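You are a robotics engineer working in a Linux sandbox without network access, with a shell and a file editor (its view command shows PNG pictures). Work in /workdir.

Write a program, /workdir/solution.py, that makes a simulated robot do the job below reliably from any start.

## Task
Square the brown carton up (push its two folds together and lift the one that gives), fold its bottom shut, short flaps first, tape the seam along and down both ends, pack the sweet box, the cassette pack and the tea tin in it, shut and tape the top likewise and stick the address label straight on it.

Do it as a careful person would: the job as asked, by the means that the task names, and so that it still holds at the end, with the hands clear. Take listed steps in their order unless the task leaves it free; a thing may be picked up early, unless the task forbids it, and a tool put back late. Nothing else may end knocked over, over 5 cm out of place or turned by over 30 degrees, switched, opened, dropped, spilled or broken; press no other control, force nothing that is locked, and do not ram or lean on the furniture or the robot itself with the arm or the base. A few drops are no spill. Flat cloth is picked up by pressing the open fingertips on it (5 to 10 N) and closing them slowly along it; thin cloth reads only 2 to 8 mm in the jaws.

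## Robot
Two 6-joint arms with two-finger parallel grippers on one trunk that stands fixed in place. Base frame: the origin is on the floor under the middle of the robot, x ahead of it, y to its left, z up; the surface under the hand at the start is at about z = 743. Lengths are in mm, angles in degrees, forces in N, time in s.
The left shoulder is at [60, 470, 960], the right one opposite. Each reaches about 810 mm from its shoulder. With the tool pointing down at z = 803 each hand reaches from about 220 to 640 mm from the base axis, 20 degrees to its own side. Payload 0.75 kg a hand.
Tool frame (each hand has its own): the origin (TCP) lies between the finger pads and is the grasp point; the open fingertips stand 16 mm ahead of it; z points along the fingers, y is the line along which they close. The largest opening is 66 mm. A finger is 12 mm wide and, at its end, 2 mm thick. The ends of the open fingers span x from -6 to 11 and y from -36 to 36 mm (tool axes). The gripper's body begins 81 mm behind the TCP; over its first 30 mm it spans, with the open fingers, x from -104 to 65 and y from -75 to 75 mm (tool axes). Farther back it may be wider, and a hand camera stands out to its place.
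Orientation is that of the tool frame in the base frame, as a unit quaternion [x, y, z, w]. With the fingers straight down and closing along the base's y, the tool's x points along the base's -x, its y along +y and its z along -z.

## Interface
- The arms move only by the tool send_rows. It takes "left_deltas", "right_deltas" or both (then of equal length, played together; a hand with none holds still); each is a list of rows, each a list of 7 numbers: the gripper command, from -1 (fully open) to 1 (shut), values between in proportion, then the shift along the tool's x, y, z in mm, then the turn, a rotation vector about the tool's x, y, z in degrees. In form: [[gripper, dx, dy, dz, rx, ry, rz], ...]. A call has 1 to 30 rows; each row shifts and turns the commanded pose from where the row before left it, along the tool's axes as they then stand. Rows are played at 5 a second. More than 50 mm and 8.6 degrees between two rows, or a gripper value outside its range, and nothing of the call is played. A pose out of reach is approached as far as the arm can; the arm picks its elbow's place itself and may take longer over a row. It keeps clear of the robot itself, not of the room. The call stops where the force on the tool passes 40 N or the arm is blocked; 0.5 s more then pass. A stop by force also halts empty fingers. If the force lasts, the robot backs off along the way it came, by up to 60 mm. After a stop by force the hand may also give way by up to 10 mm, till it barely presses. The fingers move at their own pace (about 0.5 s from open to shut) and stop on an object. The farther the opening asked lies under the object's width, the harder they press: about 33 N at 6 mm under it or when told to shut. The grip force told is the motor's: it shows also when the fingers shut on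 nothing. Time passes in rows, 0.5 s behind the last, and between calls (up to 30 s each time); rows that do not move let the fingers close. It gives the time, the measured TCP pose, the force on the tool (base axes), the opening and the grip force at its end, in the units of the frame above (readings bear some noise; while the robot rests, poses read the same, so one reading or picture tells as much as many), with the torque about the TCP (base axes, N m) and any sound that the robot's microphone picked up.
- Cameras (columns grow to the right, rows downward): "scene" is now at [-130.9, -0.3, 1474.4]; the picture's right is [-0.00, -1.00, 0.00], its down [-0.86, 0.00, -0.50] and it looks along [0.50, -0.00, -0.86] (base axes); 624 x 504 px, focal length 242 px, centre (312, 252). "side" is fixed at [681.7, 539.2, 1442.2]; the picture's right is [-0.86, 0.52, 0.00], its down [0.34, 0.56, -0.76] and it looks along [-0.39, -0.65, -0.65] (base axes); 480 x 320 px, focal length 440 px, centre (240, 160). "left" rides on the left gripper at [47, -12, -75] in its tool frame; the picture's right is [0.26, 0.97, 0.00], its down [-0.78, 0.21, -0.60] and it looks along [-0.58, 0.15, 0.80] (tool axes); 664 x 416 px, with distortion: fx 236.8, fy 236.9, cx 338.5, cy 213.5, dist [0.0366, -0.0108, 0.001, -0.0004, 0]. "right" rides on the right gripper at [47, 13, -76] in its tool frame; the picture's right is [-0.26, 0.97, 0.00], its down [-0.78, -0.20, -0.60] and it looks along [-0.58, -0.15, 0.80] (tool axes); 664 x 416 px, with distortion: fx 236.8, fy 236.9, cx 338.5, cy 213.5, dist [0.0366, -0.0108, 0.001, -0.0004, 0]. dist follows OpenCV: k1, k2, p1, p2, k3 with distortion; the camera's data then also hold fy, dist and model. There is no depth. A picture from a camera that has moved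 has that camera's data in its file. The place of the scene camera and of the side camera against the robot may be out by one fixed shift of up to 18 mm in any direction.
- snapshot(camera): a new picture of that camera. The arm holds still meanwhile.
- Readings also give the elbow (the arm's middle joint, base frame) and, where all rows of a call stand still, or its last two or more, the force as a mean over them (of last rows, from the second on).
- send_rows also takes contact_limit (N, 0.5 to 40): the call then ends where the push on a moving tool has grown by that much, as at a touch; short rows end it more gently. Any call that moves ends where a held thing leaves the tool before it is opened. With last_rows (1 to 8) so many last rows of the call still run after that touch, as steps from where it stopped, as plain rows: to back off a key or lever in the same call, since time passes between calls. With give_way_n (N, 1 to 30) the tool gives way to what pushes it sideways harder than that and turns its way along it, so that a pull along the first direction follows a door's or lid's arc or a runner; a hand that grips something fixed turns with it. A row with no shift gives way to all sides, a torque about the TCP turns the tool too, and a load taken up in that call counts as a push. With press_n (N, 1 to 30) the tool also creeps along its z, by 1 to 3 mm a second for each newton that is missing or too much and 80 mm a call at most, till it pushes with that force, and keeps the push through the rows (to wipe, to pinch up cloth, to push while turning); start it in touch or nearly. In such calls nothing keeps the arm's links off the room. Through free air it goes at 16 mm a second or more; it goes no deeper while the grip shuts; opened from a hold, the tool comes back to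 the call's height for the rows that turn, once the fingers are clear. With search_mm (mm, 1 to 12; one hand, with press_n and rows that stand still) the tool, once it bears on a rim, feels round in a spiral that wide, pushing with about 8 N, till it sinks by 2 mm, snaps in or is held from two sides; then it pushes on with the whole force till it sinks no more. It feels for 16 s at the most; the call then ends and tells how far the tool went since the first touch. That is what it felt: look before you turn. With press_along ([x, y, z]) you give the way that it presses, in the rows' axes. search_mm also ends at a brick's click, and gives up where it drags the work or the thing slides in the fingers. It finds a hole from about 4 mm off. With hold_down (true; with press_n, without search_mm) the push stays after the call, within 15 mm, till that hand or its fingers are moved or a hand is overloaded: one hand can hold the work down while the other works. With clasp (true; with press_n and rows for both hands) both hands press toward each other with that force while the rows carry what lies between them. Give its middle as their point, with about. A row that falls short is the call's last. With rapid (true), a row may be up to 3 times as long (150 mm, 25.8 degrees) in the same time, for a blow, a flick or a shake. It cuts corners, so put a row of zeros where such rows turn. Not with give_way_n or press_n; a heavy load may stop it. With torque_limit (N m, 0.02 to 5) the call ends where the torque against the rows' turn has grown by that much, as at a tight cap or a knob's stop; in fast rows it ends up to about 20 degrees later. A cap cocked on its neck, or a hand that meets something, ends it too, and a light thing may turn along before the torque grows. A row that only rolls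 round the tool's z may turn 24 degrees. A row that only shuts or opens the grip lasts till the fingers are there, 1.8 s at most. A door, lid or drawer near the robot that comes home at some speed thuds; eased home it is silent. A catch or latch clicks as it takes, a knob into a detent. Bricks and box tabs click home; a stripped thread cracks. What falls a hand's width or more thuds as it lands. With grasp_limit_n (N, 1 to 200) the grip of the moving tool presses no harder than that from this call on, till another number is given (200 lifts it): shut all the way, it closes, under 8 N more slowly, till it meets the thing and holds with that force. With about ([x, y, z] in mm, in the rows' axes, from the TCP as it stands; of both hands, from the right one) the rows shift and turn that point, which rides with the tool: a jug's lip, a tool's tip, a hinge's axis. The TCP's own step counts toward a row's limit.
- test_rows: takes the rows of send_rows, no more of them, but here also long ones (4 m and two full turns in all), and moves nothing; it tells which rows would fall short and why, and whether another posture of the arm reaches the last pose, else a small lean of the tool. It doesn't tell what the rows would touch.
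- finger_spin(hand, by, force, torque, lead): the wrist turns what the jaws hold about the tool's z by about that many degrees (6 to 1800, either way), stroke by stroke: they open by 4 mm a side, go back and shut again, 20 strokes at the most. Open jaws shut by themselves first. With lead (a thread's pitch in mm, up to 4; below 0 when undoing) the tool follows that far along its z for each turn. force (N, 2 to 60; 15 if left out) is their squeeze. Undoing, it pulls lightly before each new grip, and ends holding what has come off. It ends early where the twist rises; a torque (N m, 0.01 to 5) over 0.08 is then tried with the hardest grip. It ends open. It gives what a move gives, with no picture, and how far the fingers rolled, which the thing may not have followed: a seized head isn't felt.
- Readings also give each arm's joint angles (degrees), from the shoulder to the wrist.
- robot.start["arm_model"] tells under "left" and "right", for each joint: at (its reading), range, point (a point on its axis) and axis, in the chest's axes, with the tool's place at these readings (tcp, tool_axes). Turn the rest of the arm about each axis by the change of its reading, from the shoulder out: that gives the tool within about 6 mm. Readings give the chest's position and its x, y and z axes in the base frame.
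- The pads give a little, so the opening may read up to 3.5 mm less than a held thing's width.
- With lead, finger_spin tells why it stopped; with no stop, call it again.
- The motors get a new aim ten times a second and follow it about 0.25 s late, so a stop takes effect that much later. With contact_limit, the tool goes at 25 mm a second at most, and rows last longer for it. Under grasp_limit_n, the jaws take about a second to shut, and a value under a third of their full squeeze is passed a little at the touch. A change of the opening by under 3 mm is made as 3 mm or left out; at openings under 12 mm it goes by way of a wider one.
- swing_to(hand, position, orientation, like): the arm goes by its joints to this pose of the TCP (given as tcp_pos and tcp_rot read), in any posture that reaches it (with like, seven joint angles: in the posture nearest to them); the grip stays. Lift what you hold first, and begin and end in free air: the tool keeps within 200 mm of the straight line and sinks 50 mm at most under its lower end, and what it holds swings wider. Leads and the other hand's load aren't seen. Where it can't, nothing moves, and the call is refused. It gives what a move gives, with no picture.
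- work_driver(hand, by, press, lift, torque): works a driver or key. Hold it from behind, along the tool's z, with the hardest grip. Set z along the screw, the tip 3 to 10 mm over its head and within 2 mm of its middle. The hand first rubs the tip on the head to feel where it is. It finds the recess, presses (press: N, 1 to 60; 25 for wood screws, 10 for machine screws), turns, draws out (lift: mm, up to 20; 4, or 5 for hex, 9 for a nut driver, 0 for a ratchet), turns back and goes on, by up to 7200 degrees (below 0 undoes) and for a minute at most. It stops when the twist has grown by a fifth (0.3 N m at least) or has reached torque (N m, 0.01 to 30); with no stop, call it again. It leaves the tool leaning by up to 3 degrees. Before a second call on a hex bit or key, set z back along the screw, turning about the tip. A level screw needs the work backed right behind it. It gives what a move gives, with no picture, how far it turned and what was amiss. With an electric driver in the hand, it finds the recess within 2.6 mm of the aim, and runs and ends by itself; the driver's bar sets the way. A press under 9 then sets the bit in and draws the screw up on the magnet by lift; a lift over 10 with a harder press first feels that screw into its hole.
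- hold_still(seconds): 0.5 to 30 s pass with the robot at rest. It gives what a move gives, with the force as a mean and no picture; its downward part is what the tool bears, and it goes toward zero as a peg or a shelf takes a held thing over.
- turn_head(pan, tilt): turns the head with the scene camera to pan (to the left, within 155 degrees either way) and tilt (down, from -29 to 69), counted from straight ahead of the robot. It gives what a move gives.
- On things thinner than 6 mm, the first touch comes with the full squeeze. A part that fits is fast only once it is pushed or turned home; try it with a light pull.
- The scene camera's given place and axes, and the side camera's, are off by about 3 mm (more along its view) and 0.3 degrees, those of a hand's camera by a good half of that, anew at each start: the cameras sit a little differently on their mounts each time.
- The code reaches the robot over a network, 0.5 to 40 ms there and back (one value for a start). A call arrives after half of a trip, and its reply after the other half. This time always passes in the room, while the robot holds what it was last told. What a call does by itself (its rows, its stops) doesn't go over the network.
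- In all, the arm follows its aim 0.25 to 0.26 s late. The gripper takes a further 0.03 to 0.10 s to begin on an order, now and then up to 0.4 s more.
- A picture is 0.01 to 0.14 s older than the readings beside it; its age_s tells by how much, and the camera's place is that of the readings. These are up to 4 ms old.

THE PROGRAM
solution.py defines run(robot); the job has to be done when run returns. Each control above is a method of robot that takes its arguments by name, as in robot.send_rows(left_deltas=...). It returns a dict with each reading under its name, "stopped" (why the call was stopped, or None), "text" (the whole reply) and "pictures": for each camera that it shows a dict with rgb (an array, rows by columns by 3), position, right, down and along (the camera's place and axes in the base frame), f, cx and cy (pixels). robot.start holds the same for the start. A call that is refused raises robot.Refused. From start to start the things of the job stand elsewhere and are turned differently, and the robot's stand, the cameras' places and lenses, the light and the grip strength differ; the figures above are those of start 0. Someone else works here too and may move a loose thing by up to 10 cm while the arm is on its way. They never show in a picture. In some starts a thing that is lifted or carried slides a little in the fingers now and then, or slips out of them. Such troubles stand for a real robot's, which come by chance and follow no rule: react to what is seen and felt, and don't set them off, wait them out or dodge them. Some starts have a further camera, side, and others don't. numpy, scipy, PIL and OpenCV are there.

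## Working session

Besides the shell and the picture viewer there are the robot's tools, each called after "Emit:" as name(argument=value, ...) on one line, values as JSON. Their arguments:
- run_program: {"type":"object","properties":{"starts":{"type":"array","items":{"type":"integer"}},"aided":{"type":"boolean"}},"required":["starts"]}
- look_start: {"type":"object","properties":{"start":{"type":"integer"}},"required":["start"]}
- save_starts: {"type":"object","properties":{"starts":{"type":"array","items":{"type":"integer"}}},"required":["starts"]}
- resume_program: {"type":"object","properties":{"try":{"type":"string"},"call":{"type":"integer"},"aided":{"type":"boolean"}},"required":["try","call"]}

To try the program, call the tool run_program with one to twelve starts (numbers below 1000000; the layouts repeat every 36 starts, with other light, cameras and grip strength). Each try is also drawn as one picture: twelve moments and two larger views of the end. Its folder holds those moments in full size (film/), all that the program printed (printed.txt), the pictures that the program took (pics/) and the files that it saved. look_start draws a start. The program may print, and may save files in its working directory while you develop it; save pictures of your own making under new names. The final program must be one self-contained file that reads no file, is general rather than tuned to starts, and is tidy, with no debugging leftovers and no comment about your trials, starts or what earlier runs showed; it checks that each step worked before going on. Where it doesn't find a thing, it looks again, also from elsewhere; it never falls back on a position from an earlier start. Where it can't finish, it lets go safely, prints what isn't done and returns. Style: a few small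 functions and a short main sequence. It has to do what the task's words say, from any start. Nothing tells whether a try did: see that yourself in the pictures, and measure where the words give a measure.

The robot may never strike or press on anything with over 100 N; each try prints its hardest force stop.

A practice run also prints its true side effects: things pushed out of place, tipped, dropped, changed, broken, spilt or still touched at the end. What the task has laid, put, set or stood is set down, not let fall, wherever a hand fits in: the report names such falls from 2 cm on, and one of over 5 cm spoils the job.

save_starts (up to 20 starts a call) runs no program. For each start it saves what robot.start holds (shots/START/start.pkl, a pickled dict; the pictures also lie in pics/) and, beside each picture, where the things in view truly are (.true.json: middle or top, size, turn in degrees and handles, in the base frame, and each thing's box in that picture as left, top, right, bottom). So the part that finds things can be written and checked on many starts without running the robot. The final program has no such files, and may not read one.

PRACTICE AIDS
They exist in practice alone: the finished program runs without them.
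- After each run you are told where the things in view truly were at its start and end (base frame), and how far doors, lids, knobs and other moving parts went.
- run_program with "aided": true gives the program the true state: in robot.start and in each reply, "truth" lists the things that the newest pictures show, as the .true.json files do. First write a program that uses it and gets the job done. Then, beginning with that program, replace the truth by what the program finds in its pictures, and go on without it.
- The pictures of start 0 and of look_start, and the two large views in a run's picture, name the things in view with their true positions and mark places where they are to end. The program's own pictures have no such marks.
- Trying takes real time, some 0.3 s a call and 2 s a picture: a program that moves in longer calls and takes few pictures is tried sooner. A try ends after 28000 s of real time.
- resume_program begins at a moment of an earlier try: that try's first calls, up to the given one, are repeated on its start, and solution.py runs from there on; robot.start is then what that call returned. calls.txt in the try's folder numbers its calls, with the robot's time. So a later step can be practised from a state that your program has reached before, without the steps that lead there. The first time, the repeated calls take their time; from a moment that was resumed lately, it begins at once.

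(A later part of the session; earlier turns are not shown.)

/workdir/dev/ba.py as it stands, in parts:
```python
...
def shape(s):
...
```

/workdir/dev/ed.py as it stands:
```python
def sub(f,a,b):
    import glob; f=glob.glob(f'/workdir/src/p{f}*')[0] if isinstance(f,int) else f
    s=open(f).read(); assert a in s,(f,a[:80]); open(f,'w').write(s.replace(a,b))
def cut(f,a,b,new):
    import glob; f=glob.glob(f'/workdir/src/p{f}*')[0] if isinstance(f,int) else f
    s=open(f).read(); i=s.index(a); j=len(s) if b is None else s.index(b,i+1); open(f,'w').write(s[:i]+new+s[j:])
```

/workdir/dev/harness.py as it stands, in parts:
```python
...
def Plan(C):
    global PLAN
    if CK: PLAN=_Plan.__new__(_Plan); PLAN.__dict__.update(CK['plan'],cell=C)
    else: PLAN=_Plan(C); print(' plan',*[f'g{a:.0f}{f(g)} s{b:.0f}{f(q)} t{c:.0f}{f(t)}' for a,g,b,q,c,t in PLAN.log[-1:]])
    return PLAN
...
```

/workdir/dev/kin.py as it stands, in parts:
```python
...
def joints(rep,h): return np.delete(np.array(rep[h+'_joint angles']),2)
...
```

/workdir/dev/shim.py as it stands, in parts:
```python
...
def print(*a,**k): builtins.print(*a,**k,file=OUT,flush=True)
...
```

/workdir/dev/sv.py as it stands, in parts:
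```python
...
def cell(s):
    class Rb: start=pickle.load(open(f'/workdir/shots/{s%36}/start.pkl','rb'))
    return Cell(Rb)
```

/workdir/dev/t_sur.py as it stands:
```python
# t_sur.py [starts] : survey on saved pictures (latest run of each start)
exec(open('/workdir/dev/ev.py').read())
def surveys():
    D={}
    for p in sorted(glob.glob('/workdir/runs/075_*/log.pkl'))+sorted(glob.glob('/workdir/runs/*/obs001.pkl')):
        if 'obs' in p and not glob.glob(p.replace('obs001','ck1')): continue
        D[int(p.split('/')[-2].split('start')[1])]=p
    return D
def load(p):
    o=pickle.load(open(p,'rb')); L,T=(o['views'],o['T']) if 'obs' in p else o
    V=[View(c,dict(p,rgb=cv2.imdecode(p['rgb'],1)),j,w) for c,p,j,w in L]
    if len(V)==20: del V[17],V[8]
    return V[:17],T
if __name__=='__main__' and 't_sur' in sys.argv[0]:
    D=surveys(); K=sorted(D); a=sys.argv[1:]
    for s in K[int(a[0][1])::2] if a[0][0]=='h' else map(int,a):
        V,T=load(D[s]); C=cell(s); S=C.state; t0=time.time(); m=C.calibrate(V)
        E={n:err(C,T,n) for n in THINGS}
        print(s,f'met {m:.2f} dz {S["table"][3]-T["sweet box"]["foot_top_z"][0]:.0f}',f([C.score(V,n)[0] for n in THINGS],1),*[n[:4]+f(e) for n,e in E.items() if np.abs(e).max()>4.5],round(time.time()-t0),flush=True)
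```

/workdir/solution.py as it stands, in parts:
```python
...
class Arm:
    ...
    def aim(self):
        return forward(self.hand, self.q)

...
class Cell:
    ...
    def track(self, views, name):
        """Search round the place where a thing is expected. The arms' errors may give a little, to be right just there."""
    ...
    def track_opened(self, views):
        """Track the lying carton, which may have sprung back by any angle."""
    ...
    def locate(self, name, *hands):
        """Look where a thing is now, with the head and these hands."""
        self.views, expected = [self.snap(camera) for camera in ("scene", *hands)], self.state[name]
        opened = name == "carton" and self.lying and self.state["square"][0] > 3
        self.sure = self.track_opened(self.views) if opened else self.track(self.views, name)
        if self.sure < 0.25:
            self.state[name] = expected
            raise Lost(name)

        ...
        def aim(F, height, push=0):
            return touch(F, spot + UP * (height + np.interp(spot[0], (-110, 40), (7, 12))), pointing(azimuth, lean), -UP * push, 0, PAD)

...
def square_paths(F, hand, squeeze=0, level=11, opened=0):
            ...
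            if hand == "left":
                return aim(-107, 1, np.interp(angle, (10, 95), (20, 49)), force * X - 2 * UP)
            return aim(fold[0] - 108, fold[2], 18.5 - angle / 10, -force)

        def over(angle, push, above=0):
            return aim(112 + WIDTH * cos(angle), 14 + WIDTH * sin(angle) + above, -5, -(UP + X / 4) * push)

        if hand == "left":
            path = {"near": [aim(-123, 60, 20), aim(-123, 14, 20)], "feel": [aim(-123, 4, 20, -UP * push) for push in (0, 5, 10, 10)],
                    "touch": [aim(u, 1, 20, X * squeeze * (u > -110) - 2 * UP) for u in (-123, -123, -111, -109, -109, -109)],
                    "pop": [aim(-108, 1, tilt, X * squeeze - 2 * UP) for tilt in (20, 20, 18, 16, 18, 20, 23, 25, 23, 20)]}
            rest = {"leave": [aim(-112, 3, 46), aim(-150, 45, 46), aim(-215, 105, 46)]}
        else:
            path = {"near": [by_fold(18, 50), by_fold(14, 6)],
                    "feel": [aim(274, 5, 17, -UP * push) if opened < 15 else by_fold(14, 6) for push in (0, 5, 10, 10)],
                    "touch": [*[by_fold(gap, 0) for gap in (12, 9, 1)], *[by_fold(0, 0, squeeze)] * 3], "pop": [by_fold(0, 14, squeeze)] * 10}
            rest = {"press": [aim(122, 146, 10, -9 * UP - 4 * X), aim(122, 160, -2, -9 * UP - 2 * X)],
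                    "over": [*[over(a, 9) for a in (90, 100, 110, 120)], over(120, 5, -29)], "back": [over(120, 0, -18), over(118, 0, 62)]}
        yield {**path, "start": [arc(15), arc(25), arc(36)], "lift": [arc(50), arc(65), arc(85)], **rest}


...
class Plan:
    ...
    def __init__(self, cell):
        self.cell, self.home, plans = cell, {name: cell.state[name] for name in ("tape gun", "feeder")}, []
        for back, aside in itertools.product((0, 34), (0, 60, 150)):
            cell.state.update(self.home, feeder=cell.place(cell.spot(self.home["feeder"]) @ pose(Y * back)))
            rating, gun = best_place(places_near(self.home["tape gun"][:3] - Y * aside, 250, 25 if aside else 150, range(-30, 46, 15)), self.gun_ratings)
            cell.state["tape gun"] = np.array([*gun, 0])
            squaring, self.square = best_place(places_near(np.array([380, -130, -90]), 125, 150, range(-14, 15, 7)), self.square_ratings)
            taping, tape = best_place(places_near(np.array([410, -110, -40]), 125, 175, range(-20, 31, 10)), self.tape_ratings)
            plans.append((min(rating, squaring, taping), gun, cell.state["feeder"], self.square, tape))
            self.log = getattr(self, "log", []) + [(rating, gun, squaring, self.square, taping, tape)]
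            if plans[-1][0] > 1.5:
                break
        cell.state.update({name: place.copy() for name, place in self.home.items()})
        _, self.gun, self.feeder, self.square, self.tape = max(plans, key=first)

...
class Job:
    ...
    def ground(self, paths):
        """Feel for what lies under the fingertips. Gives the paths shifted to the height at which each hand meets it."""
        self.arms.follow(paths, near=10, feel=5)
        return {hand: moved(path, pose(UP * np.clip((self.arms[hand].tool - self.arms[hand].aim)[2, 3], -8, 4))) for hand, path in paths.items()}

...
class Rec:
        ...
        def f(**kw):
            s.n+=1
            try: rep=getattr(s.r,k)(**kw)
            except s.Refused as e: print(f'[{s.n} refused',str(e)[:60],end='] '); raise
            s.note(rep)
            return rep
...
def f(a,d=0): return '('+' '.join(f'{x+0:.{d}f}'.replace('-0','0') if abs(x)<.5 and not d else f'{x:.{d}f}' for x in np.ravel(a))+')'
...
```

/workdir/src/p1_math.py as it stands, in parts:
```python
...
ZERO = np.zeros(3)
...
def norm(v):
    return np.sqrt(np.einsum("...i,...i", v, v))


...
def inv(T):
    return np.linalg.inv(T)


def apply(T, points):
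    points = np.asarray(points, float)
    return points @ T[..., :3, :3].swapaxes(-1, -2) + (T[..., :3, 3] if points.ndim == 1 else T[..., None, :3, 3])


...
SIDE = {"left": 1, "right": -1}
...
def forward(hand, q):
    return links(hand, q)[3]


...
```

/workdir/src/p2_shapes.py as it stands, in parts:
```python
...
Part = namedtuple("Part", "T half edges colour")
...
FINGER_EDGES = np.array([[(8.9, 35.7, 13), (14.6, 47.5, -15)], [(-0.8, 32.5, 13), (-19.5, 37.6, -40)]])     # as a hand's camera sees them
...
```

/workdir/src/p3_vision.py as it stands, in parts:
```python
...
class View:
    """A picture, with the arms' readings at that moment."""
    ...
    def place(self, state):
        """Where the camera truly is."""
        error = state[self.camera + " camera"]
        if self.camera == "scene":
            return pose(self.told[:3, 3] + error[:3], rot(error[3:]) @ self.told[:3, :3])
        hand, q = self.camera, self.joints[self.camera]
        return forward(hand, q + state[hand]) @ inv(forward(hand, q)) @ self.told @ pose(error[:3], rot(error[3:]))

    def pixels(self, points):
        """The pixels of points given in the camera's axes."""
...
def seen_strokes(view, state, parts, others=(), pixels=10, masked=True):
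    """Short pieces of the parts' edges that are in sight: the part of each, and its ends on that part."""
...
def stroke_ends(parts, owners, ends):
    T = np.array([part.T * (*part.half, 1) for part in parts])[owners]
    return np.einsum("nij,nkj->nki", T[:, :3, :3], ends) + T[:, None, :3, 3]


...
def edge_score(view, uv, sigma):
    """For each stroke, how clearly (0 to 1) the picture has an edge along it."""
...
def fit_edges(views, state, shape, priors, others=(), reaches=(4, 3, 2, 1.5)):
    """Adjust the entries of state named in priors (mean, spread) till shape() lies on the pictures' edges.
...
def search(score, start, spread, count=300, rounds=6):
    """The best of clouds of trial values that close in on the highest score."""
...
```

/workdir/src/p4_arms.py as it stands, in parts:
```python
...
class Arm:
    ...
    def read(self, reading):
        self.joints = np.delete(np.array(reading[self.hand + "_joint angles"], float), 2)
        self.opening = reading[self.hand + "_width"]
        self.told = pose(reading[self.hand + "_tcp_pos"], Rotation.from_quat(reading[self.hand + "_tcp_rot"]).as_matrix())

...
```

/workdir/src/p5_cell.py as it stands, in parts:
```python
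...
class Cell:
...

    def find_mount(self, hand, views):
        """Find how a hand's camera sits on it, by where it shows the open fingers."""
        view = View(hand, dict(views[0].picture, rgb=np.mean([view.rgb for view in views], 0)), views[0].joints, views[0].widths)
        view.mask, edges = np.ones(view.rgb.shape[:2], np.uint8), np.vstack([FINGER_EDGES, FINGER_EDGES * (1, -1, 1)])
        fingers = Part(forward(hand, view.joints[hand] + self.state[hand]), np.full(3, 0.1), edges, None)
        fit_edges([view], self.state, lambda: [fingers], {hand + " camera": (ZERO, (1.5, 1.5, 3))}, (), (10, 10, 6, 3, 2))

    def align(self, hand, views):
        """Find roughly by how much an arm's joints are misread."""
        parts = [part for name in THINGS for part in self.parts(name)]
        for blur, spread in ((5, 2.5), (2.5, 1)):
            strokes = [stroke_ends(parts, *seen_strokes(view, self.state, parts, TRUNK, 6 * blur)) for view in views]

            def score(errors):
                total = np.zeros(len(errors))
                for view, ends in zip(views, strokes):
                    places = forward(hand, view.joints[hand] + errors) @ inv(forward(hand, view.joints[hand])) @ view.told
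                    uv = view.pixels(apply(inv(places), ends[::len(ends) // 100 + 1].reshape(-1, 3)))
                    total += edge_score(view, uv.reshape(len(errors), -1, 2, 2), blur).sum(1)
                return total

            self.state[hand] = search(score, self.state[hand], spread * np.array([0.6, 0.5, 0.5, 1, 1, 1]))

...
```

```bash
cd /workdir && cat > /tmp/e.py <<'E'
exec(open('/workdir/dev/ed.py').read())
cut(5,'    def find_mount(','    def align(','''    def find_mount(self, hand, views):
        """Find how a hand's camera sits on it, by where it shows the open fingers."""
        view = View(hand, dict(views[0].picture, rgb=np.mean([view.rgb for view in views], 0)), views[0].joints, views[0].widths)
        view.mask, edges = np.ones(view.rgb.shape[:2], np.uint8), np.vstack([FINGER_EDGES, FINGER_EDGES * (1, -1, 1)])
        fingers = [Part(forward(hand, view.joints[hand] + self.state[hand]), np.full(3, 0.1), edges, None)]
        ends = apply(inv(view.place(self.state)), stroke_ends(fingers, *seen_strokes(view, self.state, fingers)))

        def score(shifts):
            return edge_score(view, view.pixels(ends - shifts[:, None, None]), 1).mean(1) - (norm(shifts / (1, 1, 2)) / 12) ** 2

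        self.state[hand + " camera"][:3] += search(score, ZERO, (1.5, 1.5, 3))
        fit_edges([view], self.state, lambda: fingers, {hand + " camera": (ZERO, (1.2, 1.2, 2.4))}, (), (3, 2))

''')
E
cat > /tmp/m.py <<'E'
exec(open('/workdir/dev/t_sur.py').read())
D=surveys(); out={}
for s in sorted(D):
    V,T=load(D[s]); C=cell(s)
    for h in SIDE: C.find_mount(h,[v for v in V if v.camera==h]); out[s,h]=C.state[h+' camera'][:3].copy()
pickle.dump(out,open(sys.argv[1],'wb')); A=np.array([*out.values()]); print(A.mean(0),A.std(0))
if len(sys.argv)>2:
    o=pickle.load(open(sys.argv[2],'rb'))
    for k in out:
        if norm(out[k]-o[k])>1.2 or norm(out[k]/(1,1,2))>3: print(k,o[k],out[k])
E
OMP_NUM_THREADS=1 timeout 300 python3 /tmp/m.py /tmp/m0.pkl; python3 /tmp/e.py; OMP_NUM_THREADS=1 timeout 300 python3 /tmp/m.py /tmp/m1.pkl /tmp/m0.pkl
```

```text
[-0.1  0.5  0.3] [1.  1.2 2.4]
[-0.1  0.7  0. ] [1.  1.1 1.9]
(4, 'left') [1.7 0.1 4.7] [1.4 3.1 1.9]
(4, 'right') [ 1.3  3.2 -2.1] [ 1.3  3.1 -1.9]
(12, 'left') [1.4 0.1 3.3] [1.  3.3 0.4]
(20, 'right') [-1.2  3.1 -1.2] [-1.2  3.  -1.1]
(21, 'right') [-0.1  3.4  0.8] [-0.1  3.3  0.9]
(25, 'left') [-0.  -3.5  6.3] [-2.1 -0.6 -2. ]
(25, 'right') [ 2.8  2.  -1.4] [ 2.8  2.  -1.3]
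(29, 'left') [-1.  -2.5  7.3] [-3.1  0.3 -0.9]
(29, 'right') [ 0.  -0.4  5.3] [0.3 2.1 2.9]
(32, 'right') [-0.8  0.   4.9] [-0.6  2.5  2.6]
(33, 'right') [-2.   2.1 -2.3] [-2.   2.1 -2.2]
```

```bash
cd /workdir && grep -n "\.log\b\|\.sure" dev/*.py dall | cut -c1-220; cat > /tmp/e.py <<'E'
exec(open('/workdir/dev/ed.py').read())
sub(6,'"feel": [aim(-123, 4, 20,','"feel": [aim(-123, 2, 20,')
sub(6,'aim(274, 5, 17,','aim(274, 3.5, 17,')
sub(8,'[2, 3], -8, 4)','[2, 3], -9, 9)')
sub(7,'''            self.log = getattr(self, "log", []) + [(rating, gun, squaring, self.square, taping, tape)]
''','')
sub(7,'        _, self.gun, self.feeder,','        self.rating, self.gun, self.feeder,')
sub(5,'''        self.sure = self.track_opened(self.views) if opened else self.track(self.views, name)
        if self.sure < 0.25:''','''        if (self.track_opened(self.views) if opened else self.track(self.views, name)) < 0.25:''')
sub('/workdir/dev/harness.py',"print(' plan',*[f'g{a:.0f}{f(g)} s{b:.0f}{f(q)} t{c:.0f}{f(t)}' for a,g,b,q,c,t in PLAN.log[-1:]])","print(f' plan {PLAN.rating:.0f}',f(PLAN.gun),f(PLAN.square),f(PLAN.tape))")
E
python3 /tmp/e.py; cat dev/dry2.py dall o2; cat > mkfinal <<'E'
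#!/usr/bin/env python3
import glob
src='\n\n\n'.join(open(f).read().strip('\n') for f in sorted(glob.glob('/workdir/src/p*.py')))+'\n'
compile(src,'s','exec'); open('/workdir/solution.py','w').write(src); print(len(src.splitlines()),'lines')
E
chmod +x mkfinal
```

```text
dev/dry2.py:28:    P=_P.__new__(_P); P.__dict__=pickle.load(open(p,'rb')); P.cell=C; notes.append(f(max(P.log,key=lambda l:min(l[::2]))[::2])+'F'*int(norm(P.feeder-P.home['feeder'])>9)); return P
dev/harness.py:94:    else: PLAN=_Plan(C); print(' plan',*[f'g{a:.0f}{f(g)} s{b:.0f}{f(q)} t{c:.0f}{f(t)}' for a,g,b,q,c,t in PLAN.log[-1:]])
dev/plan_test.py:7:    if min(P.log[-1][::2])<2: print(s,'C',f(S['carton'][:3]),'F',f(S['feeder'][:2]),*[f'| g{a:.0f}{f(g) if norm(g-P.home[:3])>1 else ""} s{b:.0f}{f(q) if norm(q-S["carton"][:3])>1 else ""} t{c:.0f}{f(t
dev/plan_test.py:8:    if min(P.log[-1][::2])<2:
dev/vis.py:12:    g=cv2.GaussianBlur(np.log(rgb.astype(np.float32)+20),(0,0),s)
# dry2.py layouts... : the whole job on a perfect fake robot
exec(open('/workdir/dev/sv.py').read())
import traceback,os
class Fake:
    Refused=KeyError
    def __init__(s,n): s.start=pickle.load(open(f'/workdir/shots/{n}/start.pkl','rb')); s.t=0; s.n=0; s.p=0
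    def __getattr__(s,k):
        def g(**kw):
            r=dict(text='heard rip rip rip',stopped=None); s.n+=1; s.t+=.5+.2*max(len(kw.get(h+'_deltas',[])) for h in SIDE)
            for h in SIDE:
                for row in kw.get(h+'_deltas',[]): assert norm(row[1:4])<=50 and norm(row[4:])<=8.6,row
                a=J.arms[h]; P=forward(h,a.meant); r.update({h+'_joint angles':np.insert(a.meant,2,0),h+'_width':a.width+12*bool(a.load.name),h+'_tcp_pos':P[:3,3],h+'_tcp_rot':Rotation.from_matrix(P[:3,:3]).as_quat()})
            return r
        return g
def survey(C):
    for h in SIDE: C.arms.travel(h,PARK,66)
    S=pickle.load(open(f'/workdir/dev/st/L{s}.pkl','rb')); S.pop('size',0); C.state.update(S); C.wood=BROWN
def feel(J,h):
    a=J.arms[h]; R.p+=2
    if a.load.name=='tape gun': a.load=load_of('tape gun',GUN_HELD)
    return a.load.grip
def locate(C,n,*h,**k): R.p+=1+len(h)
Cell.track_flaps=lambda *a:0; Cell.tape_gaps=lambda C:np.zeros(0); Cell.score=lambda *a:[0]; Cell.track=lambda *a:1; Cell.survey=survey; Cell.locate=locate; Job.feel=feel; Job.mark=lambda *a:0; Job.check=lambda *a:0
_P=Plan
def Plan(C):
    p=f'/tmp/plan{s}.pkl'
    if os.environ.get('FRESH') or not os.path.exists(p): P=_P(C); P.cell=None; pickle.dump(P.__dict__,open(p,'wb'))
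    P=_P.__new__(_P); P.__dict__=pickle.load(open(p,'rb')); P.cell=C; notes.append(f(max(P.log,key=lambda l:min(l[::2]))[::2])+'F'*int(norm(P.feeder-P.home['feeder'])>9)); return P
_r=Job.reach
def reach(J,h,paths,but,*above):
    paths=list(paths); k=J.arms.choose(h,paths,J.cell.obstacles('table',*but),J.arms[h].load)[0]
    if k<0: notes.append(f'{step.__name__}/{h[0]}:{k:.0f}')
    return _r(J,h,paths,but,*above)
Job.reach=reach
_lp=_P.label_place
def lp(P):
    p=_lp(P); d=p-P.cell.state['carton'][:3]
    if norm(d)>1: notes.append('lab'+f(d))
    return p
_P.label_place=lp
if os.environ.get('X'): exec(open(os.environ['X']).read())
for s in map(int,sys.argv[1:]):
    R=Fake(s); J=Job(R); t0=time.time(); notes=[]
    try:
        for i,(what,step,*a) in enumerate(sequence(J)): step(*a)
        print(s,'ok',*notes,round(time.time()-t0),flush=True)
    except Failed as e: print(s,'FAIL',i,step.__name__,e,*notes,[fr.name+str(fr.lineno) for fr in traceback.extract_tb(e.__traceback__) if 'p8' in fr.filename],flush=True)
#!/bin/bash
export OMP_NUM_THREADS=1; cd /workdir; (timeout 560 python3 dev/dry2.py $(seq 0 9) $(seq 11 17) > /tmp/a.txt 2>&1 &  timeout 560 python3 dev/dry2.py $(seq 18 35) > /tmp/b.txt 2>&1; wait); cat /tmp/a.txt /tmp/b.txt | tr -d "'" | cut -c1-190
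#!/bin/bash
# compact logs
cd /workdir; N=${1:-$(ls -dt runs/* | head -1 | xargs basename | cut -c1-3)}
for d in $(ls -dv runs/${N}_start${2:-*}); do echo "== $(basename $d)"; python3 - $d/out.txt <<'P'
import re,sys
s=open(sys.argv[1]).read().replace('\n',' ')
s=re.sub(r'\[\d+ (rip|snap|, )+\]','',s); s=re.sub(r' plan g\S+ \S+ \S+','',s); s=re.sub(r' dz \S+','',s); s=re.sub(r' +',' ',s)
s=re.sub(r'(\d+:\w+@\d+ )+(\d+:\w+@\d+)',r'\2',s); s=re.sub(r'stopped in row|the force on the tool passed its limit|it found no way there; nothing moved','',s)
print(s[:int(__import__('os').environ.get('W',900))])
P
done; date
```

```bash
cd /workdir && (OMP_NUM_THREADS=1 timeout 560 python3 dev/t_sur.py h0 > /tmp/h0.txt & OMP_NUM_THREADS=1 timeout 560 python3 dev/t_sur.py h1 > /tmp/h1.txt; wait); sort -n /tmp/h0.txt /tmp/h1.txt
```

```text
0 met 0.73 dz -1 (2.3 1.8 1.6 0.9 2.1 1.5 1.6) 24
1 met 0.65 dz 1 (2.1 1.3 1.5 1.3 1.8 1.6 1.7) 25
2 met 0.68 dz 0 (2.0 1.4 1.8 1.0 1.7 1.6 1.8) tape(-5 -4 0) 26
3 met 0.71 dz 1 (2.1 1.7 1.7 1.1 2.1 1.4 1.5) 24
4 met 0.63 dz 2 (1.8 1.3 1.6 0.7 2.0 1.2 1.4) 23
5 met 0.71 dz -1 (1.8 1.4 1.3 1.0 1.8 1.7 1.7) 25
6 met 0.61 dz -0 (1.6 1.4 1.7 1.0 2.0 1.7 1.4) tape(-5 -1 -0) 25
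7 met 0.63 dz -0 (1.8 1.3 1.4 0.9 1.8 1.4 1.5) 24
8 met 0.72 dz 0 (1.8 1.7 1.6 1.0 2.1 1.5 1.4) 22
9 met 0.64 dz 1 (1.9 1.4 1.7 0.8 2.2 1.2 1.4) 21
10 met 0.44 dz -1 (2.1 1.6 1.6 0.2 1.7 0.7 0.5) cart(-54 48 -93) 37
11 met 0.64 dz 1 (1.7 1.3 1.5 1.1 1.7 1.6 1.3) leaf(6 2 0) 26
12 met 0.67 dz -1 (2.0 1.7 1.5 1.0 2.1 1.2 1.7) 25
13 met 0.67 dz 0 (1.7 1.2 1.6 1.0 2.1 1.5 1.4) 25
14 met 0.72 dz -0 (2.2 1.7 1.4 1.0 2.1 1.4 1.6) tape(5 4 -0) cart(4 6 0) 24
15 met 0.74 dz -1 (1.8 1.7 1.6 0.9 1.9 1.2 1.6) tape(5 -1 -0) 24
16 met 0.68 dz 1 (1.8 1.3 1.6 0.9 2.0 1.5 1.5) tape(5 4 1) 23
17 met 0.70 dz -1 (1.9 1.9 1.7 1.1 1.8 1.5 1.5) 24
18 met 0.63 dz -1 (1.7 1.2 1.3 1.0 1.8 1.5 1.9) leaf(-3 -5 -1) 23
19 met 0.67 dz -1 (2.0 1.1 1.5 1.2 1.9 1.6 1.4) 24
20 met 0.58 dz 3 (1.9 1.3 1.3 0.9 2.0 1.4 1.4) tea (3 5 0) 26
21 met 0.69 dz 1 (2.1 1.5 1.4 1.1 2.2 1.5 1.5) 24
22 met 0.59 dz 3 (2.1 1.3 1.6 0.9 1.9 1.5 1.4) tea (2 6 0) tape(11 7 1) feed(2 7 1) cart(4 5 -0) leaf(6 9 1) 26
23 met 0.60 dz 3 (2.0 1.2 1.4 1.0 1.8 1.5 1.8) 25
24 met 0.60 dz 1 (1.9 1.2 1.3 1.0 1.9 1.4 1.7) tape(-6 -5 -0) feed(2 -5 0) leaf(-1 -6 -0) 26
25 met 0.58 dz 3 (1.1 1.4 1.3 1.0 1.9 1.3 1.8) 26
26 met 0.71 dz 2 (1.8 1.7 1.5 0.8 2.1 1.5 1.3) 26
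27 met 0.66 dz 1 (2.0 1.6 1.6 1.0 2.0 1.5 1.3) 27
28 met 0.65 dz 0 (2.1 1.3 1.4 0.9 2.0 1.5 1.8) tape(-5 -4 -0) 28
29 met 0.62 dz -1 (1.5 1.5 1.4 0.8 2.0 1.4 1.4) 26
30 met 0.66 dz -2 (1.9 1.5 1.9 1.1 2.0 1.6 1.4) 25
31 met 0.67 dz 3 (1.7 1.7 1.6 0.8 2.1 1.2 1.4) tape(5 -0 -0) 27
32 met 0.70 dz -1 (1.8 1.4 1.8 1.0 1.8 1.6 1.8) tape(7 1 0) 24
33 met 0.68 dz 1 (1.8 1.3 1.4 1.1 1.6 1.6 1.4) 24
34 met 0.69 dz 1 (2.0 1.5 1.7 1.2 2.1 1.4 1.6) tape(7 4 0) cart(6 1 1) 23
40 met 0.61 dz 4 (1.9 1.5 1.8 1.0 1.9 1.3 1.5) cass(2 -5 -0) feed(-1 -5 -0) leaf(-2 -6 -1) 24
45 met 0.67 dz 2 (2.1 1.3 1.6 0.9 1.9 1.3 1.8) 25
48 met 0.70 dz -1 (1.9 1.5 1.6 1.1 2.1 1.5 1.6) 26
51 met 0.72 dz 0 (1.8 1.8 1.7 0.9 2.0 1.3 1.5) tape(5 1 -0) 26
57 met 0.68 dz 1 (1.9 1.4 1.3 0.9 2.1 1.4 1.3) 26
```

```bash
cd /workdir && sed -i 's/f(max(P.log,key=lambda l:min(l\[::2\]))\[::2\])/f(P.rating)/' dev/dry2.py && sed -i "s/s=re.sub(r' plan g.S+ .S+ .S+','',s); /s=re.sub(r'( plan \\\\S+)( \\\\(.*?\\\\)){3}',r'\\\\1',s); /" o2 && grep plan o2 && FRESH=1 ./dall
```

```text
s=re.sub(r'\[\d+ (rip|snap|, )+\]','',s); s=re.sub(r'( plan \S+)( \(.*?\)){3}',r'\1',s); s=re.sub(r' dz \S+','',s); s=re.sub(r' +',' ',s)
0 ok (5) lab(0 -25 0) 8
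1 ok (7) lab(0 -50 0) 13
2 ok (6) 6
3 ok (3) lab(0 -50 0) 9
4 ok (4) lab(0 -50 0) 8
5 ok (6) 6
6 ok (5) 9
7 ok (7) 6
8 ok (6) lab(0 -25 0) 11
9 ok (3)F 15
11 ok (4) 8
12 ok (6) shelve/r:-1 lab(0 -50 0) 10
13 ok (6) 7
14 ok (4) 6
15 ok (5) lab(0 -25 0) 10
16 ok (6) lab(0 -25 0) 6
17 ok (6) 6
18 ok (4) 9
19 ok (7) 7
20 ok (6) 6
21 ok (-1)F 22
22 ok (3) lab(0 -50 0) 7
23 ok (6) shelve/r:-3 7
24 ok (6) 6
25 ok (2) 10
26 ok (6) lab(0 -25 0) 9
27 ok (7) lab(0 -50 0) 13
28 ok (7) 7
29 ok (5) 7
30 ok (7) 6
31 ok (7) lab(0 -25 0) 9
32 ok (7) 6
33 ok (7) 7
34 ok (6) lab(0 -25 0) 8
35 ok (6) 7
```

```bash
cd /workdir && ./mk TRUTH=0 MAXF=6 DOG=3000
```

```text
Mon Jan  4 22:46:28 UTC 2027
```

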